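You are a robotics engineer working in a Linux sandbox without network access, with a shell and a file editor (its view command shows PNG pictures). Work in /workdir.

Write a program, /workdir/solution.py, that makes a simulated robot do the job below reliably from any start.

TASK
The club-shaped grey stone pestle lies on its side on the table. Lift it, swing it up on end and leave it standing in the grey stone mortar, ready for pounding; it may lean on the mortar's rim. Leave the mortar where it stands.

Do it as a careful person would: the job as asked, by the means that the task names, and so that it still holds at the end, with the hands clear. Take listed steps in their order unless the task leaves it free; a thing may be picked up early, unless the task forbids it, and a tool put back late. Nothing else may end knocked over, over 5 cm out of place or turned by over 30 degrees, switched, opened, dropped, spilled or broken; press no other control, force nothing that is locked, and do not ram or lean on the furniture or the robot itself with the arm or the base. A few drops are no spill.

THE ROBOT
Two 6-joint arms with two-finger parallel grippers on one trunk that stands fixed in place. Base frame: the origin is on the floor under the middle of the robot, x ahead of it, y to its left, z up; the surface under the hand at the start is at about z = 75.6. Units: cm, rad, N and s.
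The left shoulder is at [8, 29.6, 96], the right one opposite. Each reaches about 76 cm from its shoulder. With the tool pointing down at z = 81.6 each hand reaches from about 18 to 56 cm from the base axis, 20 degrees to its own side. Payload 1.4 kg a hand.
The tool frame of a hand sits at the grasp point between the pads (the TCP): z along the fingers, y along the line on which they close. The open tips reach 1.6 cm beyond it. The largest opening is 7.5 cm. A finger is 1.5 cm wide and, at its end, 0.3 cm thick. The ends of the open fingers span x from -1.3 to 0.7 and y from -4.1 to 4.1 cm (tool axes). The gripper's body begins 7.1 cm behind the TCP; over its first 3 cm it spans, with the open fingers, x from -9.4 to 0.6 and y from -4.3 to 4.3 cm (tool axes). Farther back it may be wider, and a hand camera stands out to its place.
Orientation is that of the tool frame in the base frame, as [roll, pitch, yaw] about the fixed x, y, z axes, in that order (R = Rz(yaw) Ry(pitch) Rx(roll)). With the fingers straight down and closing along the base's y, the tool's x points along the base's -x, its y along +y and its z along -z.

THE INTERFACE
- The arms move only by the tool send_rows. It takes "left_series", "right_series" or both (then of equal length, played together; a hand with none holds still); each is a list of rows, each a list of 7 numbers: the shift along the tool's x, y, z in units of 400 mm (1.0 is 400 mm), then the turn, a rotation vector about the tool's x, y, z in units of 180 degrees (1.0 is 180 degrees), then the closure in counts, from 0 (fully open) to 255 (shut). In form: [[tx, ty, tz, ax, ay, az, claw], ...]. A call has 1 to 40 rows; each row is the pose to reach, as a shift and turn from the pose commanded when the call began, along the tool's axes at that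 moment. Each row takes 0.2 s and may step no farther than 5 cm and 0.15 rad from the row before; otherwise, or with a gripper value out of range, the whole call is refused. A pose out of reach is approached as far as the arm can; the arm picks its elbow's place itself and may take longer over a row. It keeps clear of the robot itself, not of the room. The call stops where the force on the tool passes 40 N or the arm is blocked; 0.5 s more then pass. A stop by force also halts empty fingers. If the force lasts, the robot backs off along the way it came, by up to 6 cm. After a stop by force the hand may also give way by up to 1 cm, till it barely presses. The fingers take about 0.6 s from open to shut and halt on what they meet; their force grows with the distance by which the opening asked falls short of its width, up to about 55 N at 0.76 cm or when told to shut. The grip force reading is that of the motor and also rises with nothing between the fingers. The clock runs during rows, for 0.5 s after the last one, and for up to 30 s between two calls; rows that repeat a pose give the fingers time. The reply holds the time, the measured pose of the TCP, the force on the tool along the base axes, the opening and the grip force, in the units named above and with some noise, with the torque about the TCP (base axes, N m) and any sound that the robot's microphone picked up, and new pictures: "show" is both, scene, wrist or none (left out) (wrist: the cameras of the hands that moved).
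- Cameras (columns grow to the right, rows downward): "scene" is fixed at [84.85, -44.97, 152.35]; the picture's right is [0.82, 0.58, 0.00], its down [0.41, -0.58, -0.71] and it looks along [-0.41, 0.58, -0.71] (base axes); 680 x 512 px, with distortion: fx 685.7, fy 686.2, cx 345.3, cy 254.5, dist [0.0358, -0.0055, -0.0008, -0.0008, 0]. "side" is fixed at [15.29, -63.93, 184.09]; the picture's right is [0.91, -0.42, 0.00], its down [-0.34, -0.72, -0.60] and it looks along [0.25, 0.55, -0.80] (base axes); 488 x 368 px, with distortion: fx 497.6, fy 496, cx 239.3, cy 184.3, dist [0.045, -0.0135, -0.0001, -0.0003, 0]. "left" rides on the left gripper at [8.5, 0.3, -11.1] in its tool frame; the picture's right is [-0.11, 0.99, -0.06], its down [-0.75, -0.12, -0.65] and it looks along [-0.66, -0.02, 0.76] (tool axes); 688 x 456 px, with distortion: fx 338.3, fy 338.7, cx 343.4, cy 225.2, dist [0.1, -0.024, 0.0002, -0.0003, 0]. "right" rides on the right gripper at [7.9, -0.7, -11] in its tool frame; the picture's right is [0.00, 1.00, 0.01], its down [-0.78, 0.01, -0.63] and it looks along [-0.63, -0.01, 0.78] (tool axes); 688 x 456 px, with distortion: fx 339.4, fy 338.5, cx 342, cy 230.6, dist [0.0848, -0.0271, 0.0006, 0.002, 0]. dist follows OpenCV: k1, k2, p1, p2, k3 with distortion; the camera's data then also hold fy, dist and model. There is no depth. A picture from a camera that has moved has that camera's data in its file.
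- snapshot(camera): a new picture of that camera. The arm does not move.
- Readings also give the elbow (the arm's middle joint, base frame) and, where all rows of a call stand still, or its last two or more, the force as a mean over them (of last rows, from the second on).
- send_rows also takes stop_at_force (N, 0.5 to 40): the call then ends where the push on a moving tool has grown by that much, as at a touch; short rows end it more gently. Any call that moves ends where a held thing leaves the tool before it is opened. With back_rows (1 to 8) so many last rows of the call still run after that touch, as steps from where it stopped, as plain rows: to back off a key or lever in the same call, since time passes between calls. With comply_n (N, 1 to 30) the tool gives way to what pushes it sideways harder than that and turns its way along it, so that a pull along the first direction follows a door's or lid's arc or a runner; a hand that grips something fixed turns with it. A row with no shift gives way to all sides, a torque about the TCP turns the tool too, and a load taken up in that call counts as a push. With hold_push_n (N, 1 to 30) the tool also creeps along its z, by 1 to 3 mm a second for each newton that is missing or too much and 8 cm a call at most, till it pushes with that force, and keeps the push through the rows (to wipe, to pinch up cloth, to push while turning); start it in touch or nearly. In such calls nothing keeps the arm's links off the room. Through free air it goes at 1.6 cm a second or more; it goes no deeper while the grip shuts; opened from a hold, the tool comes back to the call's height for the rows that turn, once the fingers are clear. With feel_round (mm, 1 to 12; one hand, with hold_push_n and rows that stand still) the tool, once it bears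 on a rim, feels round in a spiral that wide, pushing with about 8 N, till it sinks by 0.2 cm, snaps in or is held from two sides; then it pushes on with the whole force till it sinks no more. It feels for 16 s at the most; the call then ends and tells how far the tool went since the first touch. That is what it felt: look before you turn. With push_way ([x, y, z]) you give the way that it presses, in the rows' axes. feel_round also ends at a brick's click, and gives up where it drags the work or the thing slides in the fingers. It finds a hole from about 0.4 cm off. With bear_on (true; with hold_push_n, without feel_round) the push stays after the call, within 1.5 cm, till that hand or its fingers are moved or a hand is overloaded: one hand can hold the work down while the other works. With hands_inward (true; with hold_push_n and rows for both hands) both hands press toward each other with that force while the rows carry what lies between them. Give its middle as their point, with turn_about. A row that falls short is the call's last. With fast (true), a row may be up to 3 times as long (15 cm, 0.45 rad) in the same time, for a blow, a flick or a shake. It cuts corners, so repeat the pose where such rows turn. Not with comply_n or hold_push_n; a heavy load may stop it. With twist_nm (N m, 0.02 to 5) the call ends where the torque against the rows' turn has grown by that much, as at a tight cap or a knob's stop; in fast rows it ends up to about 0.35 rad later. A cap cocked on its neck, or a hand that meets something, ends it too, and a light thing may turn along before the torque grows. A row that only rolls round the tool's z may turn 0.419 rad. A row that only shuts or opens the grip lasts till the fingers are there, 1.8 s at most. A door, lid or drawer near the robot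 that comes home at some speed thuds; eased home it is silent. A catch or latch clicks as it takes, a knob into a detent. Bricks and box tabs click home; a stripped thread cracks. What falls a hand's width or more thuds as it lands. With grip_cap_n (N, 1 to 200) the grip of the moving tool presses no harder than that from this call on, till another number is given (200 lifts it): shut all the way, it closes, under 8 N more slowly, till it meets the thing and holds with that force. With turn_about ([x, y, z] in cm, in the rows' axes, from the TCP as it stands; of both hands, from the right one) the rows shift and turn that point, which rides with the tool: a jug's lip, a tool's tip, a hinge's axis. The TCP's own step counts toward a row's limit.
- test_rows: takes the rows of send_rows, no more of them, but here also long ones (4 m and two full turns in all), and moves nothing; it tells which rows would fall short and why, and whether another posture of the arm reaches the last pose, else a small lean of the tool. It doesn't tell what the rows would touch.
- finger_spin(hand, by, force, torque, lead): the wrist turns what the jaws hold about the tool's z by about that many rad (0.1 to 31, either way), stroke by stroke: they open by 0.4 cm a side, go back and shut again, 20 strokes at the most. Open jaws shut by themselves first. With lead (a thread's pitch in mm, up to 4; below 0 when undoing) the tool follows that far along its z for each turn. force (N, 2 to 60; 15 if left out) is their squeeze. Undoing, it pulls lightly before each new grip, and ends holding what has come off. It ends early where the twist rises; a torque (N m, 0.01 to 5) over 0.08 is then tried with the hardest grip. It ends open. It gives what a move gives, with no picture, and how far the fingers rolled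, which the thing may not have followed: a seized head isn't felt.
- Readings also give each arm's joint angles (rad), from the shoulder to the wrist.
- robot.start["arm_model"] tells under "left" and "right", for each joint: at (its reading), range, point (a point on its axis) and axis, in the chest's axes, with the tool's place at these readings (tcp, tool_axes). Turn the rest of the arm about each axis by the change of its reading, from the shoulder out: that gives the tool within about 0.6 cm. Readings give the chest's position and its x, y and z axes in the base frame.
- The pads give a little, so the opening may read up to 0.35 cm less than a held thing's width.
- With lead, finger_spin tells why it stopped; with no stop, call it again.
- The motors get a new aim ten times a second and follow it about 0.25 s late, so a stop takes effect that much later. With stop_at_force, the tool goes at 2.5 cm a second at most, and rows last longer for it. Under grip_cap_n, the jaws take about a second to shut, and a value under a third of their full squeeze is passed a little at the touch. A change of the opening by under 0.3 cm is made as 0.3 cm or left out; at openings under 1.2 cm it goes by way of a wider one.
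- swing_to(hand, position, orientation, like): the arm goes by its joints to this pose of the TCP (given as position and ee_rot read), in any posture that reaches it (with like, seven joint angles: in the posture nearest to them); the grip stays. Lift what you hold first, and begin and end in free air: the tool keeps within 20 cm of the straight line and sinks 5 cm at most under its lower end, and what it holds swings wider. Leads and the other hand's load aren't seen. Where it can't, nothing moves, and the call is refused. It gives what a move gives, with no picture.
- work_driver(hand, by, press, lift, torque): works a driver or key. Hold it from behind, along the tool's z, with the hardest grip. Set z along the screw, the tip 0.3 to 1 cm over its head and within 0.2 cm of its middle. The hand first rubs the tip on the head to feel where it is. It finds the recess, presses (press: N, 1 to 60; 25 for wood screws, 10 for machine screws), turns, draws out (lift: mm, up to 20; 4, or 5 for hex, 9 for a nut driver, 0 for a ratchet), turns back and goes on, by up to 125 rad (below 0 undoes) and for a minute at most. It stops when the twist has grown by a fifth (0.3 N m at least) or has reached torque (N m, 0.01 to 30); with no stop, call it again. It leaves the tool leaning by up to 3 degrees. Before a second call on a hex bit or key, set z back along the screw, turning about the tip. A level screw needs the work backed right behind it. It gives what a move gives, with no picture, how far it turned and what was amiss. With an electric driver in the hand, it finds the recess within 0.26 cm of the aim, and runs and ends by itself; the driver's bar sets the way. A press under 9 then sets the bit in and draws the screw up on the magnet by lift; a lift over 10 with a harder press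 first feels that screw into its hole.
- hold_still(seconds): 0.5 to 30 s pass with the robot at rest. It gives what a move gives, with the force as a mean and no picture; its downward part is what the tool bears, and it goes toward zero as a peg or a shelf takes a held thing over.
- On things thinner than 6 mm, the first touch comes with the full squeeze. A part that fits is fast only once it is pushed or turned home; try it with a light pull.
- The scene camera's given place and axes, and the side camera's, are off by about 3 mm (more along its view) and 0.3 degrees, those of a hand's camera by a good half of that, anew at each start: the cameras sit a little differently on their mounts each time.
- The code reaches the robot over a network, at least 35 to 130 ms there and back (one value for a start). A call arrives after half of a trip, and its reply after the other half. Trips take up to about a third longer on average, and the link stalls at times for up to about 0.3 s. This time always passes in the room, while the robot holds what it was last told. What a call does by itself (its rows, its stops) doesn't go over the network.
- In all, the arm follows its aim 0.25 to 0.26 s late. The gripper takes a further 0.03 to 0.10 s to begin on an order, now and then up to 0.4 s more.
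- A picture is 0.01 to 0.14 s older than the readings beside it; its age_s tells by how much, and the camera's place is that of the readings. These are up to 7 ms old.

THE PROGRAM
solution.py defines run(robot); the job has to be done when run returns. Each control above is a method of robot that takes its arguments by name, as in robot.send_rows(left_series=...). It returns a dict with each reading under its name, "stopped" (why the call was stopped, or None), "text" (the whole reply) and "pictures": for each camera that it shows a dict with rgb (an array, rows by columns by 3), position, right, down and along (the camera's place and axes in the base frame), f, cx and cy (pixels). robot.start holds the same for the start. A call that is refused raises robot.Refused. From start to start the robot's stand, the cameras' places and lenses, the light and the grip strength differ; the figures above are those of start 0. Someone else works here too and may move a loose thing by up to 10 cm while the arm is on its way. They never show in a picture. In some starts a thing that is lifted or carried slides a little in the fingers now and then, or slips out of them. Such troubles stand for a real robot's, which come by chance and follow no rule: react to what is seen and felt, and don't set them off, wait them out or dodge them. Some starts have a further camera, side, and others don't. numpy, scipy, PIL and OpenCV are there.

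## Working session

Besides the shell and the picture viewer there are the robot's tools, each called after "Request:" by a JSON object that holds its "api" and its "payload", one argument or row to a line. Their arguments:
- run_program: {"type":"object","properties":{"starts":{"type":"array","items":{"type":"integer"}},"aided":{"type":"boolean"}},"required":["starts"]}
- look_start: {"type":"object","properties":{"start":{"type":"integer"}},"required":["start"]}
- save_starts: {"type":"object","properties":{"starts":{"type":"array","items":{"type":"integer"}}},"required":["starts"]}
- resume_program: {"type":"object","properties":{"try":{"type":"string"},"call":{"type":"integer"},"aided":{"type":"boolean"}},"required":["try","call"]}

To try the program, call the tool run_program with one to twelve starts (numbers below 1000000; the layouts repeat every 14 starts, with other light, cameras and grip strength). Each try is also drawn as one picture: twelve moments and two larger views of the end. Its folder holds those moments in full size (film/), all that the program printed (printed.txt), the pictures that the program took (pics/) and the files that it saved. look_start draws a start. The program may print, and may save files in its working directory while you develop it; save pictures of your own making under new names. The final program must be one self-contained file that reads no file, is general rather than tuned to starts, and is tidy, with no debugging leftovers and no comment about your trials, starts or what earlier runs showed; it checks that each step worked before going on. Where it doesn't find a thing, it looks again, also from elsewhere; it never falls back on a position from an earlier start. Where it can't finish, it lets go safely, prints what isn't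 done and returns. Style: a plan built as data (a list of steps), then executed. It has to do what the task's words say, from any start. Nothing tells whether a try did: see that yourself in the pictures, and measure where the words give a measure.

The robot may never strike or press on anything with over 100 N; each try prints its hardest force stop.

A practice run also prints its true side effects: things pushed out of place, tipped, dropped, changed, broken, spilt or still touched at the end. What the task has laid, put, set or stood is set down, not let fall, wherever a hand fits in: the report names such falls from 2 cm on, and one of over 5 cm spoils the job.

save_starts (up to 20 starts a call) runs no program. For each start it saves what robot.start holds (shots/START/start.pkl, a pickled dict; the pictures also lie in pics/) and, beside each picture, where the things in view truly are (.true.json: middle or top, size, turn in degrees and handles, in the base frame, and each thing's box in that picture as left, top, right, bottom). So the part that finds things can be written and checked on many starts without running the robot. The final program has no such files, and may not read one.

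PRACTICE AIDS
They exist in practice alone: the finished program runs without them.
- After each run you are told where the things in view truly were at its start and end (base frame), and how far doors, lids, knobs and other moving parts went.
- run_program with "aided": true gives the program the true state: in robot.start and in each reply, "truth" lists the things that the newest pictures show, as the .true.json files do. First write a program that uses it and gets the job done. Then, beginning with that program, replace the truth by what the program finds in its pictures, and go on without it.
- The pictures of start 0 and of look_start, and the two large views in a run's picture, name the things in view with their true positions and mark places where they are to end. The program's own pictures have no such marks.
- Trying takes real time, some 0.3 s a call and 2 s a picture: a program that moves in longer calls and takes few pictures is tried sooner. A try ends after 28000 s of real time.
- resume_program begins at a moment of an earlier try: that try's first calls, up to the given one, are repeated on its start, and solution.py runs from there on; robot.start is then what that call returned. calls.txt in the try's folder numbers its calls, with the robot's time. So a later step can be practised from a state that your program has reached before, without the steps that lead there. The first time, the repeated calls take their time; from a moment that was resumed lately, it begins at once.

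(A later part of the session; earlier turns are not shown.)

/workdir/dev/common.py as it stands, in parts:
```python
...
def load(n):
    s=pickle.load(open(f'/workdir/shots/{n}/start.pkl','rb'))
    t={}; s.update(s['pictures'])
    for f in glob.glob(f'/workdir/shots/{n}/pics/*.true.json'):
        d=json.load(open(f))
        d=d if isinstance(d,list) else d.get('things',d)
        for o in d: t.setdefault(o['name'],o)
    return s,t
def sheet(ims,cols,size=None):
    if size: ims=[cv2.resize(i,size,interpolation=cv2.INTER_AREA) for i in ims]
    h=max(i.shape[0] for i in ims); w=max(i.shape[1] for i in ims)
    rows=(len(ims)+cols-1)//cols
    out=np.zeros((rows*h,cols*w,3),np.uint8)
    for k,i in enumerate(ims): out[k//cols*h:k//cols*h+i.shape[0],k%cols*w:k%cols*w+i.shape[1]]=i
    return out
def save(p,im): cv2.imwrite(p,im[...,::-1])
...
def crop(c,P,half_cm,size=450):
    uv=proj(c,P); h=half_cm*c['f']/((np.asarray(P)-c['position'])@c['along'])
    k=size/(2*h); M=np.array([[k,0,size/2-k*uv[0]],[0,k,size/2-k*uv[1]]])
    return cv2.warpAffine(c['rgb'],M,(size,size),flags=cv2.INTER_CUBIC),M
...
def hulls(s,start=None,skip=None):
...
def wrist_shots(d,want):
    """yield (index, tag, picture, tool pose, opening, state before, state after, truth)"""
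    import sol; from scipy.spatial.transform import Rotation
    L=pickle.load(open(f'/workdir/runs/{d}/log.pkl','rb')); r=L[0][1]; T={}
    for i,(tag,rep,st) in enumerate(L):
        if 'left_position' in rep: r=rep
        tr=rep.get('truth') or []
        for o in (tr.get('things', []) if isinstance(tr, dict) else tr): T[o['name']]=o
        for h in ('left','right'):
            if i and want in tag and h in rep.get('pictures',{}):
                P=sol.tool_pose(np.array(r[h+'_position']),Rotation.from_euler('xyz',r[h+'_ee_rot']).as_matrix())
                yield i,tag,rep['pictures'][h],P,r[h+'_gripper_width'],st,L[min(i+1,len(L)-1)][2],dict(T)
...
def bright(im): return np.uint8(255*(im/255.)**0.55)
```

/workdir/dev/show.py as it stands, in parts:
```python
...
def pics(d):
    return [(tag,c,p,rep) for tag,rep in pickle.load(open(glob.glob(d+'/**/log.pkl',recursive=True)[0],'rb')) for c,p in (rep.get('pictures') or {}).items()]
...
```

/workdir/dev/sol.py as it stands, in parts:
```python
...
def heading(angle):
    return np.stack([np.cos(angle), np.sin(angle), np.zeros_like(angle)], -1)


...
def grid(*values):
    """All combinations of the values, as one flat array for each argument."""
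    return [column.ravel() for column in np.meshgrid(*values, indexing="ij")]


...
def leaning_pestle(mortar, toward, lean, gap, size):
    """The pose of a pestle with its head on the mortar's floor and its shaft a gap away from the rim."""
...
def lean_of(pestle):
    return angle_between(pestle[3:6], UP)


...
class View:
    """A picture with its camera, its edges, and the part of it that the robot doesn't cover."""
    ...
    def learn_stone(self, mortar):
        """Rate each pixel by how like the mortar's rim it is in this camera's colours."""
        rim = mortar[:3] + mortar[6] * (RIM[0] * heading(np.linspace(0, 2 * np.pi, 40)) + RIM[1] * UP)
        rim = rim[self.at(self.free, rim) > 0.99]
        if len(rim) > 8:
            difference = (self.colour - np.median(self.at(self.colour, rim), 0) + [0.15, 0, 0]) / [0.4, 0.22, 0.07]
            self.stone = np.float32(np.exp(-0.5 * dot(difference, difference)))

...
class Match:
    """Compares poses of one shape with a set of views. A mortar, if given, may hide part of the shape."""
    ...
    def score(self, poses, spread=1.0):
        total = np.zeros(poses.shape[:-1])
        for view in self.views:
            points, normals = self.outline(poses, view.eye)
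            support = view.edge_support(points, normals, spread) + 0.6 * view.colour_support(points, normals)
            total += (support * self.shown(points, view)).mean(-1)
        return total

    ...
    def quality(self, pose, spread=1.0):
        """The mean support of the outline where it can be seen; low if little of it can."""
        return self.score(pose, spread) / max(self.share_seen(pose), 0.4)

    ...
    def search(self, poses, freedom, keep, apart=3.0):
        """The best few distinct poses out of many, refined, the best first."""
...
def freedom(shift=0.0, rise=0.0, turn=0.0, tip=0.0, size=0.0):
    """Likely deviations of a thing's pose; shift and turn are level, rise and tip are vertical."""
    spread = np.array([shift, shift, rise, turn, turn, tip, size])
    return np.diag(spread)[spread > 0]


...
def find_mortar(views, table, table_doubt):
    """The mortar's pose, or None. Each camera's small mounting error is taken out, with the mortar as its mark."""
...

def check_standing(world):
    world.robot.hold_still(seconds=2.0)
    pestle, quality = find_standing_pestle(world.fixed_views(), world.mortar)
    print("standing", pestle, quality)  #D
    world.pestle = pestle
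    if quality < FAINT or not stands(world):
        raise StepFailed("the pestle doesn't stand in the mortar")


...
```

Request:
{"api": "run_program", "payload": {
  "starts": [2,4,7,11,14,15],
  "aided": true
}}

```text
start 2: the program ran to its end; ended at 320 s after 209 calls; force stops 0; side effects: none; picture: runs/016_start2/film.png
truly, at the start (base frame, cm): pestle middle [65.1, 12.3, 78.6], turned -85.0 degrees; stone mortar middle [67.6, -4.3, 81.3], turned -67.0 degrees; spring roll middle [69.1, -21.9, 78.7], turned -129.0 degrees; spring roll middle [70.7, -25.3, 78.7], turned -122.0 degrees; dinner plate middle [72.6, -25.2, 78.0], turned -124.0 degrees; spring roll middle [74.1, -25.7, 78.7], turned -125.0 degrees; spring roll middle [76.1, -28.4, 78.7], turned -118.0 degrees; garlic clove middle [77.2, -11.9, 77.4], turned -54.0 degrees
truly, at the end (base frame, cm): pestle middle [65.6, -3.0, 85.0], turned -118.0 degrees; stone mortar middle [67.6, -4.2, 81.3], turned -66.0 degrees

start 4: the program ran to its end; ended at 655 s after 448 calls; force stops 0; side effects: none; picture: runs/016_start4/film.png
truly, at the start (base frame, cm): pestle middle [60.3, 6.7, 78.0], turned -87.0 degrees; stone mortar middle [60.7, -8.7, 80.7], turned -90.0 degrees; spring roll middle [68.3, -35.4, 78.0], turned -51.0 degrees; spring roll middle [71.9, -34.5, 78.0], turned -44.0 degrees; dinner plate middle [72.2, -32.7, 77.3], turned -46.0 degrees; spring roll middle [73.0, -31.3, 78.0], turned -47.0 degrees; garlic clove middle [71.9, -17.8, 76.7], turned -56.0 degrees; spring roll middle [76.1, -29.9, 78.0], turned -40.0 degrees; mango chunk middle [78.6, 15.3, 78.2], turned 161.0 degrees; small speckled bowl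 middle [80.1, 14.8, 78.9], turned -79.0 degrees
truly, at the end (base frame, cm): pestle middle [56.7, -7.5, 85.8], turned -81.0 degrees; stone mortar middle [60.6, -8.6, 80.7], turned -90.0 degrees

start 7: the program ran to its end; ended at 315 s after 232 calls; force stops 0; side effects: none; picture: runs/016_start7/film.png
truly, at the start (base frame, cm): pestle middle [62.6, 10.4, 76.8], turned -85.0 degrees; stone mortar middle [64.9, -5.6, 79.5], turned -78.0 degrees
truly, at the end (base frame, cm): pestle middle [61.9, -3.7, 84.0], turned -133.0 degrees; stone mortar middle [64.9, -5.6, 79.5], turned -78.0 degrees

start 11: the program ran to its end; ended at 382 s after 278 calls; force stops 0; side effects: none; picture: runs/016_start11/film.png
truly, at the start (base frame, cm): pestle middle [64.3, 6.9, 78.0], turned -88.0 degrees; stone mortar middle [65.8, -8.0, 80.7], turned -75.0 degrees; spring roll middle [65.2, -32.3, 78.0], turned -63.0 degrees; spring roll middle [68.9, -32.2, 78.0], turned -56.0 degrees; dinner plate middle [69.6, -30.5, 77.3], turned -58.0 degrees; spring roll middle [70.7, -29.4, 78.0], turned -59.0 degrees; spring roll middle [74.0, -28.6, 78.0], turned -52.0 degrees; garlic clove middle [75.5, -17.7, 76.7], turned -57.0 degrees; mango chunk middle [81.1, 18.4, 78.2], turned 127.0 degrees
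truly, at the end (base frame, cm): pestle middle [64.0, -6.4, 84.3], turned -125.0 degrees; stone mortar middle [65.8, -8.0, 80.7], turned -75.0 degrees

start 14: the program ran to its end; ended at 303 s after 219 calls; force stops 0; side effects: none; picture: runs/016_start14/film.png
truly, at the start (base frame, cm): pestle middle [57.8, 18.0, 77.3], turned -84.0 degrees; stone mortar middle [60.8, 1.6, 80.0], turned -76.0 degrees; spring roll middle [60.4, -21.4, 77.3], turned -123.0 degrees; spring roll middle [58.9, -18.0, 77.3], turned -130.0 degrees; dinner plate middle [62.3, -21.3, 76.6], turned -125.0 degrees; spring roll middle [63.7, -21.9, 77.3], turned -126.0 degrees; spring roll middle [65.7, -24.6, 77.3], turned -119.0 degrees; spring roll wrapper middle [69.6, -51.1, 77.3], its own corners [[59.8, -44.2, 77.3], [62.7, -60.9, 77.3], [79.4, -58.1, 77.3], [76.5, -41.3, 77.3]], 100% lying open; rolling board middle [69.6, -51.1, 76.5], turned -84.0 degrees; garlic clove middle [70.4, -5.9, 76.0], turned -53.0 degrees
truly, at the end (base frame, cm): pestle middle [58.9, 2.9, 83.6], turned -122.0 degrees; stone mortar middle [60.8, 1.6, 80.0], turned -76.0 degrees; spring roll middle [58.9, -18.0, 77.3], turned -130.0 degrees; spring roll middle [60.4, -21.4, 77.3], turned -123.0 degrees

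start 15: the program ran to its end; ended at 324 s after 236 calls; force stops 0; side effects: none; picture: runs/016_start15/film.png
truly, at the start (base frame, cm): pestle middle [59.4, 4.9, 77.9], turned -89.0 degrees; stone mortar middle [58.9, -10.2, 80.7], turned -100.0 degrees; spring roll middle [65.3, -40.2, 78.0], turned -49.0 degrees; spring roll middle [68.8, -39.3, 78.0], turned -42.0 degrees; spring roll middle [69.8, -36.0, 78.0], turned -45.0 degrees; dinner plate middle [69.1, -37.4, 77.3], turned -44.0 degrees; garlic clove middle [69.9, -20.1, 76.7], turned -58.0 degrees; spring roll middle [72.8, -34.5, 78.0], turned -38.0 degrees; spring roll wrapper middle [65.1, -65.1, 77.9], its own corners [[55.9, -57.3, 77.9], [57.3, -74.2, 77.9], [74.3, -72.8, 77.9], [72.9, -55.9, 77.9]], 100% lying open; rolling board middle [65.1, -65.1, 77.1], turned -89.0 degrees
truly, at the end (base frame, cm): pestle middle [57.0, -8.7, 84.3], turned -128.0 degrees; stone mortar middle [58.9, -10.2, 80.7], turned -100.0 degrees
```

```bash
cd /workdir/dev && for d in ../runs/016_*; do echo $d; grep -E "^(REL|That|Trace|.*Error)" $d/out.txt | uniq | cut -c1-100; done
```

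```text
../runs/016_start11
REL first (26, np.float64(4.11), np.float64(5.2))
REL 18 (25, np.float64(4.18), np.float64(5.2)) (25, np.float64(4.11), np.float64(5.2))
REL 22 (25, np.float64(4.11), np.float64(5.2)) (25, np.float64(4.11), np.float64(5.2))
REL 18 (34, np.float64(3.12), np.float64(4.8)) (51, np.float64(2.41), np.float64(3.6))
That didn't work: the pestle doesn't stand in the mortar
That didn't work: the pestle has slumped in the mortar
../runs/016_start14
REL first (21, np.float64(4.05), np.float64(5.3))
REL 18 (22, np.float64(4.05), np.float64(5.3)) (22, np.float64(4.05), np.float64(5.3))
REL 22 (33, np.float64(3.24), np.float64(4.9)) (52, np.float64(2.3), np.float64(3.6))
That didn't work: the pestle doesn't stand in the mortar
That didn't work: the pestle has slumped in the mortar
../runs/016_start15
REL first (20, np.float64(4.11), np.float64(5.3))
REL 18 (23, np.float64(4.12), np.float64(5.3)) (23, np.float64(4.12), np.float64(5.3))
REL 22 (36, np.float64(3.48), np.float64(4.7)) (51, np.float64(2.42), np.float64(3.6))
That didn't work: the pestle doesn't stand in the mortar
That didn't work: the pestle has slumped in the mortar
../runs/016_start2
That didn't work: stopped in row 6 (left hand): the held thing left the tool; the commanded pose is 
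REL first (22, np.float64(4.08), np.float64(5.4))
REL 18 (23, np.float64(4.14), np.float64(5.3)) (23, np.float64(4.16), np.float64(5.3))
That didn't work: stopped in row 7 (left hand): the held thing left the tool; the commanded pose is 
That didn't work: the pestle has slumped in the mortar
../runs/016_start4
That didn't work: stopped in row 4 (left hand): the held thing left the tool; the commanded pose is 
REL first (22, np.float64(4.13), np.float64(5.3))
REL 18 (23, np.float64(4.07), np.float64(5.3)) (23, np.float64(4.07), np.float64(5.3))
REL 22 (33, np.float64(3.96), np.float64(4.9)) (33, np.float64(3.96), np.float64(4.9))
REL 18 (22, np.float64(4.03), np.float64(5.4)) (22, np.float64(4.07), np.float64(5.3))
REL 22 (29, np.float64(4.05), np.float64(5.1)) (29, np.float64(3.99), np.float64(5.1))
REL 18 (27, np.float64(4.11), np.float64(5.5)) (26, np.float64(4.11), np.float64(5.2))
That didn't work: the pestle has left the fingers
../runs/016_start7
REL first (20, np.float64(4.1), np.float64(5.3))
REL 18 (22, np.float64(4.08), np.float64(5.3)) (22, np.float64(4.13), np.float64(5.3))
REL 22 (41, np.float64(3.55), np.float64(4.5)) (41, np.float64(3.55), np.float64(4.5))
That didn't work: the pestle doesn't stand in the mortar
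That didn't work: the pestle has slumped in the mortar
```

```bash
cd /workdir/dev && sed -n '/^REL 18/,/^REL 22/p' ../runs/016_start14/out.txt | sed 's/back_off\///; s/^ *//' | cut -c1-140; grep -E "^(hold|rim|REL)" ../runs/016_start{7,15}/out.txt -h | cut -c1-110 | tail -24
```

```text
REL 18 (22, np.float64(4.05), np.float64(5.3)) (22, np.float64(4.05), np.float64(5.3))
T 154 left [[57.4, 3.8, 85.3], -117.0, 22] [60.8, 1.6, 80.0]
. 155 move 225.5 l [55.0, 4.36, 88.05] lead [-0.11 -0.04  0.5 ] F [3.1, -0.6, -3.0] 7.48  
. 156 set_fingers 228.4 l [54.97, 4.32, 88.01] lead [-0.08  0.    0.54] F [2.1, -1.2, -0.2] 2.67  
. 157 settle/move 230.4 l [56.46, 3.81, 88.41] lead [ 1.24 -0.37  3.11] F [-1.0, -0.3, -4.4] 2.67  
. 158 settle/move 232.0 l [57.84, 3.59, 89.86] lead [ 1.18 -0.52  4.24] F [-4.5, 1.6, 0.5] 2.67  
. 159 settle/move 233.4 l [58.01, 3.41, 90.73] lead [ 0.95 -0.49  4.49] F [0.0, 0.4, -1.9] 2.67  
T 160 left [[60.4, 2.5, 87.9], -127.0, 22] [60.8, 1.6, 80.0]
[ 3.15 -0.46  0.38] [ 2.31 -0.4   1.57] [0.42 0.54 0.34 0.38]
hold [ 2.63  0.13  1.71 -0.9   0.03 -0.44  0.99] [ 3.15 -0.46  0.38] 0.33990498217171966
. 161 touch_down/move 234.8 l [58.13, 3.28, 91.36] lead [ 0.6  -0.33  3.46] F [0.0, -0.9, -0.8] 2.67  
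. 162 touch_down/move 236.0 l [58.1, 3.31, 91.0] lead [ 0.63 -0.36  3.42] F [0.5, 0.1, -2.8] 2.67  
. 163 touch_down/move 237.2 l [57.72, 3.51, 90.21] lead [ 0.7  -0.43  3.81] F [2.2, -0.2, -3.0] 2.67  
. 164 touch_down/move 238.3 l [57.71, 3.48, 90.16] lead [ 0.77 -0.47  3.46] F [-0.3, 0.2, -1.9] 2.67  
. 165 touch_down/move 239.5 l [57.72, 3.48, 89.56] lead [ 0.76 -0.47  3.66] F [-0.3, 0.3, -1.3] 2.67  
. 166 touch_down/move 240.7 l [57.76, 3.49, 89.19] lead [ 0.78 -0.53  3.63] F [-0.5, 1.3, -1.1] 2.67  
. 167 touch_down/move 241.8 l [57.73, 3.45, 88.71] lead [ 0.83 -0.54  3.71] F [-0.3, -1.3, 0.5] 2.67  
. 168 touch_down/move 243.0 l [57.67, 3.43, 88.1] lead [ 0.94 -0.53  3.92] F [-1.2, 1.2, -0.9] 2.67  
. 169 touch_down/move 244.2 l [57.76, 3.4, 88.03] lead [ 0.96 -0.49  3.59] F [-3.5, 2.5, 0.3] 2.67  
. 170 touch_down/move 245.4 l [57.85, 3.39, 88.0] lead [ 0.87 -0.48  3.22] F [-2.3, 1.9, 0.0] 2.67  
. 171 touch_down/move 246.6 l [57.92, 3.32, 87.99] lead [ 0.8  -0.41  2.83] F [-3.9, 2.4, 0.0] 2.67  
. 172 touch_down/move 247.8 l [58.03, 3.21, 88.02] lead [ 0.69 -0.3   2.4 ] F [-4.7, 1.7, -1.1] 2.67  
. 173 touch_down/move 248.9 l [58.09, 3.24, 88.03] lead [ 0.63 -0.33  1.99] F [-4.7, 1.7, -0.1] 2.67  
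. 174 touch_down/move 250.1 l [58.26, 3.21, 88.06] lead [ 0.46 -0.3   1.56] F [-2.6, 1.5, -1.6] 2.67  
. 175 touch_down/move 251.3 l [58.33, 3.27, 88.04] lead [ 0.39 -0.36  1.18] F [-0.7, -0.1, -1.2] 2.67  
. 176 touch_down/relax 253.3 l [58.32, 3.26, 88.0] lead [0.01 0.01 0.04] F [0.8, -0.6, -1.7] 2.67  
T 177 left [[60.8, 2.3, 85.3], -127.0, 20] [60.8, 1.6, 80.0]
rim [ 0.69 -1.07  1.45 -0.05  0.03 -0.    0.  ] [ 0.7   2.39 19.38 -0.92]
. 178 seat/move 255.4 l [56.49, 3.85, 87.55] lead [-0.22 -0.31  0.49] F [3.8, -1.0, -2.7] 2.67  
. 179 seat/touch_down/move 256.6 l [56.31, 3.79, 87.47] lead [-0.26 -0.58  0.17] F [1.2, -0.5, 1.0] 2.67  
. 180 seat/touch_down/move 257.7 l [56.3, 3.68, 87.36] lead [-0.25 -0.47 -0.12] F [-1.2, 0.3, 2.0] 2.67  
. 181 seat/touch_down/move 258.9 l [56.28, 3.67, 87.28] lead [-0.23 -0.46 -0.44] F [-3.0, 2.4, 5.0] 2.67  
. 182 seat/touch_down/relax 260.5 l [56.33, 3.74, 87.36] lead [-0.05 -0.07 -0.08] F [0.5, -0.1, -0.1] 2.67  
T 183 left [[59.3, 2.9, 85.0], -127.0, 31] [60.8, 1.6, 80.0]
rim [ 0.52 -1.23  1.5  -0.05  0.02 -0.    0.  ] [ 0.76  0.55 22.93 -1.29]
. 184 lean_on_rim/lean_on_rim 262.2 l [56.33, 3.75, 87.35] lead [-0.18 -0.01 -0.07] F [1.0, -0.9, -0.4] 2.67  
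push -0.55 0.16 1.3
. 185 lean_on_rim/lean_on_rim 263.6 l [56.22, 3.78, 87.35] lead [-0.21  0.03 -0.07] F [2.8, -1.2, -1.6] 2.67  
push -0.44 0.20 3.0
. 186 lean_on_rim/lean_on_rim 264.9 l [56.11, 3.86, 87.34] lead [-0.23  0.02 -0.06] F [3.1, -1.1, -2.0] 2.67  
push -0.30 0.21 3.3
. 187 lean_on_rim/lean_on_rim 266.3 l [56.0, 3.91, 87.31] lead [-0.25  0.03 -0.03] F [2.7, -1.5, -2.8] 2.67  
push -0.18 0.24 3.1
. 188 lean_on_rim/lean_on_rim 267.7 l [55.87, 3.96, 87.28] lead [-0.26  0.05  0.  ] F [2.9, -1.5, -3.1] 2.67  
push -0.05 0.25 3.3
. 189 lean_on_rim/lean_on_rim 269.1 l [55.78, 4.02, 87.29] lead [-0.3   0.06 -0.01] F [3.4, -1.6, -3.6] 2.67  
push 0.06 0.30 3.8
. 190 lean_on_rim/lean_on_rim 270.5 l [55.62, 4.11, 87.25] lead [-0.27  0.04  0.03] F [3.3, -1.7, -3.6] 2.67  
push 0.25 0.26 3.7
. 191 lean_on_rim/lean_on_rim 271.8 l [55.56, 4.14, 87.25] lead [-0.35  0.08  0.03] F [3.5, -1.0, -3.5] 2.67  
push 0.31 0.34 3.6
. 192 lean_on_rim/lean_on_rim 273.2 l [55.29, 4.26, 87.23] lead [-0.21  0.03  0.05] F [2.7, -1.9, -3.9] 2.67  
push 0.61 0.20 3.3
. 193 lean_on_rim/lean_on_rim 274.6 l [55.23, 4.33, 87.22] lead [-0.29  0.02  0.06] F [4.0, -1.4, -3.6] 2.67  
push 0.69 0.26 4.2
. 194 lean_on_rim/lean_on_rim 276.0 l [55.12, 4.38, 87.22] lead [-0.31  0.04  0.06] F [3.3, -1.9, -3.6] 2.67  
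push 0.81 0.29 3.8
T 195 left [[58.1, 3.4, 84.9], -127.0, 33] [60.8, 1.6, 80.0]
. 196 let_go/set_fingers 278.1 l [55.11, 4.37, 87.2] lead [-0.3   0.05  0.08] F [0.9, 0.8, 0.5] 2.84  
. 197 let_go/set_fingers 279.6 l [55.12, 4.39, 87.2] lead [-0.31  0.03  0.08] F [0.7, 0.2, -0.2] 3.13  
. 198 let_go/set_fingers 282.2 l [55.15, 4.43, 87.2] lead [-0.34 -0.01  0.08] F [0.7, -0.8, -0.3] 7.51  
T 199 left [[58.9, 2.9, 83.6], -122.0, 52] [60.8, 1.6, 80.0]
REL 22 (33, np.float64(3.24), np.float64(4.9)) (52, np.float64(2.3), np.float64(3.6))
rim [ 0.38 -0.09  1.97 -0.1  -0.01 -0.01  0.  ] [ 0.7   3.4  14.43 -0.34]
rim [ 0.21 -0.14  2.17 -0.11 -0.01 -0.01  0.  ] [ 0.71  1.08 18.12 -0.46]
REL 18 (22, np.float64(4.08), np.float64(5.3)) (22, np.float64(4.13), np.float64(5.3))
hold [ 2.81  0.01  1.82 -0.9   0.01 -0.44  1.  ] [ 3.33 -0.45  0.41] 0.268021777607905
rim [ 0.38  0.04  2.04 -0.11 -0.01 -0.01  0.  ] [ 0.71  3.43 17.68 -0.46]
rim [ 0.14  0.2   2.21 -0.12 -0.03 -0.01  0.  ] [ 0.79  0.9  23.27 -1.02]
REL 22 (41, np.float64(3.55), np.float64(4.5)) (41, np.float64(3.55), np.float64(4.5))
hold [-3.45  0.09  2.48 -0.8  -0.02  0.59  1.  ] [-4.25  0.64 -0.06] 0.3228096834725466
hold [-0.86 -0.12  0.57 -0.8   0.01  0.59  1.  ] [-1.03  0.64 -0.06] 0.32754539394951504
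hold [ 2.64 -0.21  1.66 -0.9  -0.   -0.43  1.  ] [ 3.1  -0.44  0.37] 0.4816450887713655
hold [ 2.61 -0.17  1.65 -0.9  -0.01 -0.43  1.  ] [ 3.06 -0.44  0.37] 0.4204558911343724
hold [ 2.6  -0.16  1.65 -0.9  -0.   -0.43  1.  ] [ 3.06 -0.44  0.37] 0.4641215827880693
hold [ 2.56 -0.18  1.63 -0.9   0.   -0.43  1.  ] [ 3.01 -0.44  0.37] 0.5110291382770527
rim [ 0.56 -0.29  0.13 -0.02 -0.02 -0.    0.  ] [ 0.68  2.73 18.44  0.24]
rim [ 0.52 -0.5   0.17 -0.01 -0.01 -0.    0.  ] [ 0.7   0.99 18.73  0.16]
REL first (20, np.float64(4.11), np.float64(5.3))
hold [ 2.56 -0.14  1.63 -0.9  -0.01 -0.43  1.  ] [ 3.01 -0.44  0.37] 0.36221609870578986
rim [ 0.55 -0.55  0.28 -0.03 -0.   -0.    0.  ] [ 0.72  2.37 17.25 -0.49]
rim [ 0.53 -0.6   0.22 -0.03  0.   -0.    0.  ] [ 0.71  0.94 18.53 -0.52]
REL 18 (23, np.float64(4.12), np.float64(5.3)) (23, np.float64(4.12), np.float64(5.3))
hold [ 2.6  -0.14  1.65 -0.9  -0.01 -0.43  1.  ] [ 3.06 -0.44  0.37] 0.3447084114623197
rim [ 0.6  -0.5   0.27 -0.02  0.   -0.    0.  ] [ 0.79  2.43 21.33 -1.2 ]
rim [ 0.54 -0.56  0.22 -0.02 -0.   -0.    0.  ] [ 0.82  0.41 22.3  -1.59]
REL 22 (36, np.float64(3.48), np.float64(4.7)) (51, np.float64(2.42), np.float64(3.6))
```

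```bash
cd /workdir/dev && export OMP_NUM_THREADS=1 OPENBLAS_NUM_THREADS=1; cat > t6.py <<'EOF'
from common import *; from sol import *; import sys
np.set_printoptions(precision=2,suppress=True,linewidth=200)
ims=[]
for d in sorted(sum([glob.glob(f'/workdir/runs/{r}_*') for r in sys.argv[1:]],[])):
    L=pickle.load(open(d+'/log.pkl','rb')); idx=[i for i,(tag,rep,st) in enumerate(L) if 'check_standing' in tag and rep.get('pictures')]
    if len(idx)<2: continue
    T={}; pics={}
    for i in idx[:2]:
        pics.update(L[i][1]['pictures'])
        tr=L[i][1]['truth']
        for o in (tr.get('things', []) if isinstance(tr, dict) else tr): T[o['name']]=o
    m=L[idx[0]][2]['mortar']; H=hulls(L[idx[0]-1][1],L[0][1]); out=''
    for names in (('scene','side'),('scene',)):
        V=[View(pics[c],H) for c in names]; m2=find_mortar(V,m[2],0.1)
        for v in V: v.learn_stone(m2)
        M=Match(pestle_outline,V,m2); q=[]
        for lo,hi in ((16,31),(32,43),(44,57)):
            tw,ln=grid(np.radians(np.arange(0,360,6)),np.radians(np.arange(lo,hi,3)))
            p=M.search(leaning_pestle(m2,heading(tw),ln[:,None],0.2,1.),freedom(0.2,0.12,0.02,0.02,0.01),2)[0]; q.append('%2.0f %.2f/%.2f'%(np.degrees(lean_of(p)),M.score(p),M.quality(p)))
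        out+=' | '+'  '.join(q)
    print(os.path.basename(d).replace('start','').ljust(7),T['pestle']['tilt'],out)
    if d.endswith(('012_start10','012_start11','012_start2')): ims+=[bright(crop(pics[c],m[:3]+[0,0,9],12,320)[0]) for c in pics]
if ims: save('a.png',sheet(ims[0::2]+ims[1::2],3))
EOF
python t6.py 008 011 > c0.txt & python t6.py 012 016 > c1.txt; wait; cat c0.txt c1.txt
```

```text
012_1   28  | 29 0.99/0.53  29 0.98/0.53  44 0.54/0.27 | 28 0.48/0.56  28 0.48/0.56  40 0.23/0.23
012_10  25  | 27 1.10/0.58  42 0.89/0.45  42 0.89/0.45 | 28 0.60/0.65  38 0.57/0.57  43 0.51/0.51
012_11  26  | 27 0.82/0.45  29 0.77/0.42  41 0.61/0.31 | 27 0.33/0.33  30 0.29/0.29  42 0.24/0.24
012_12  19  | 20 1.16/0.62  25 0.69/0.36  47 0.17/0.10 | 19 0.65/0.73  30 0.32/0.34  44 0.33/0.40
012_2   48  | 30 0.47/0.24  46 1.04/0.52  48 1.17/0.59 | 30 0.64/0.64  41 0.62/0.62  45 0.73/0.73
012_6   21  | 21 0.68/0.39  36 0.31/0.16  39 0.30/0.16 | 21 0.33/0.39  37 0.26/0.26  39 0.21/0.21
012_8   22  | 23 1.03/0.55  25 0.93/0.49  49 0.35/0.19 | 25 0.71/0.71  31 0.69/0.69  49 0.52/0.52
012_9   20  | 21 0.86/0.52  42 0.04/0.02  45 0.05/0.03 | 20 0.49/0.58  40 0.19/0.21  43 0.18/0.21
016_11  51  | 21 0.01/0.01  43 0.65/0.33  51 1.31/0.66 | 16 -0.00/-0.01  46 0.54/0.54  48 0.56/0.56
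016_14  52  | 28 0.36/0.21  45 1.00/0.56  52 1.21/0.73 | 29 0.43/0.53  42 0.66/0.84  50 0.65/0.88
016_15  51  | 29 0.37/0.20  46 0.98/0.52  50 1.16/0.62 | 15 0.04/0.05  43 0.62/0.62  48 0.63/0.63
016_7   41  | 27 0.98/0.51  41 1.34/0.67  41 1.33/0.67 | 28 1.03/1.03  30 1.02/1.02  44 0.89/0.89Traceback (most recent call last):
  File "/workdir/dev/t6.py", line 14, in <module>
    V=[View(pics[c],H) for c in names]; m2=find_mortar(V,m[2],0.1)
                                                         ~^^^
TypeError: 'NoneType' object is not subscriptable
```

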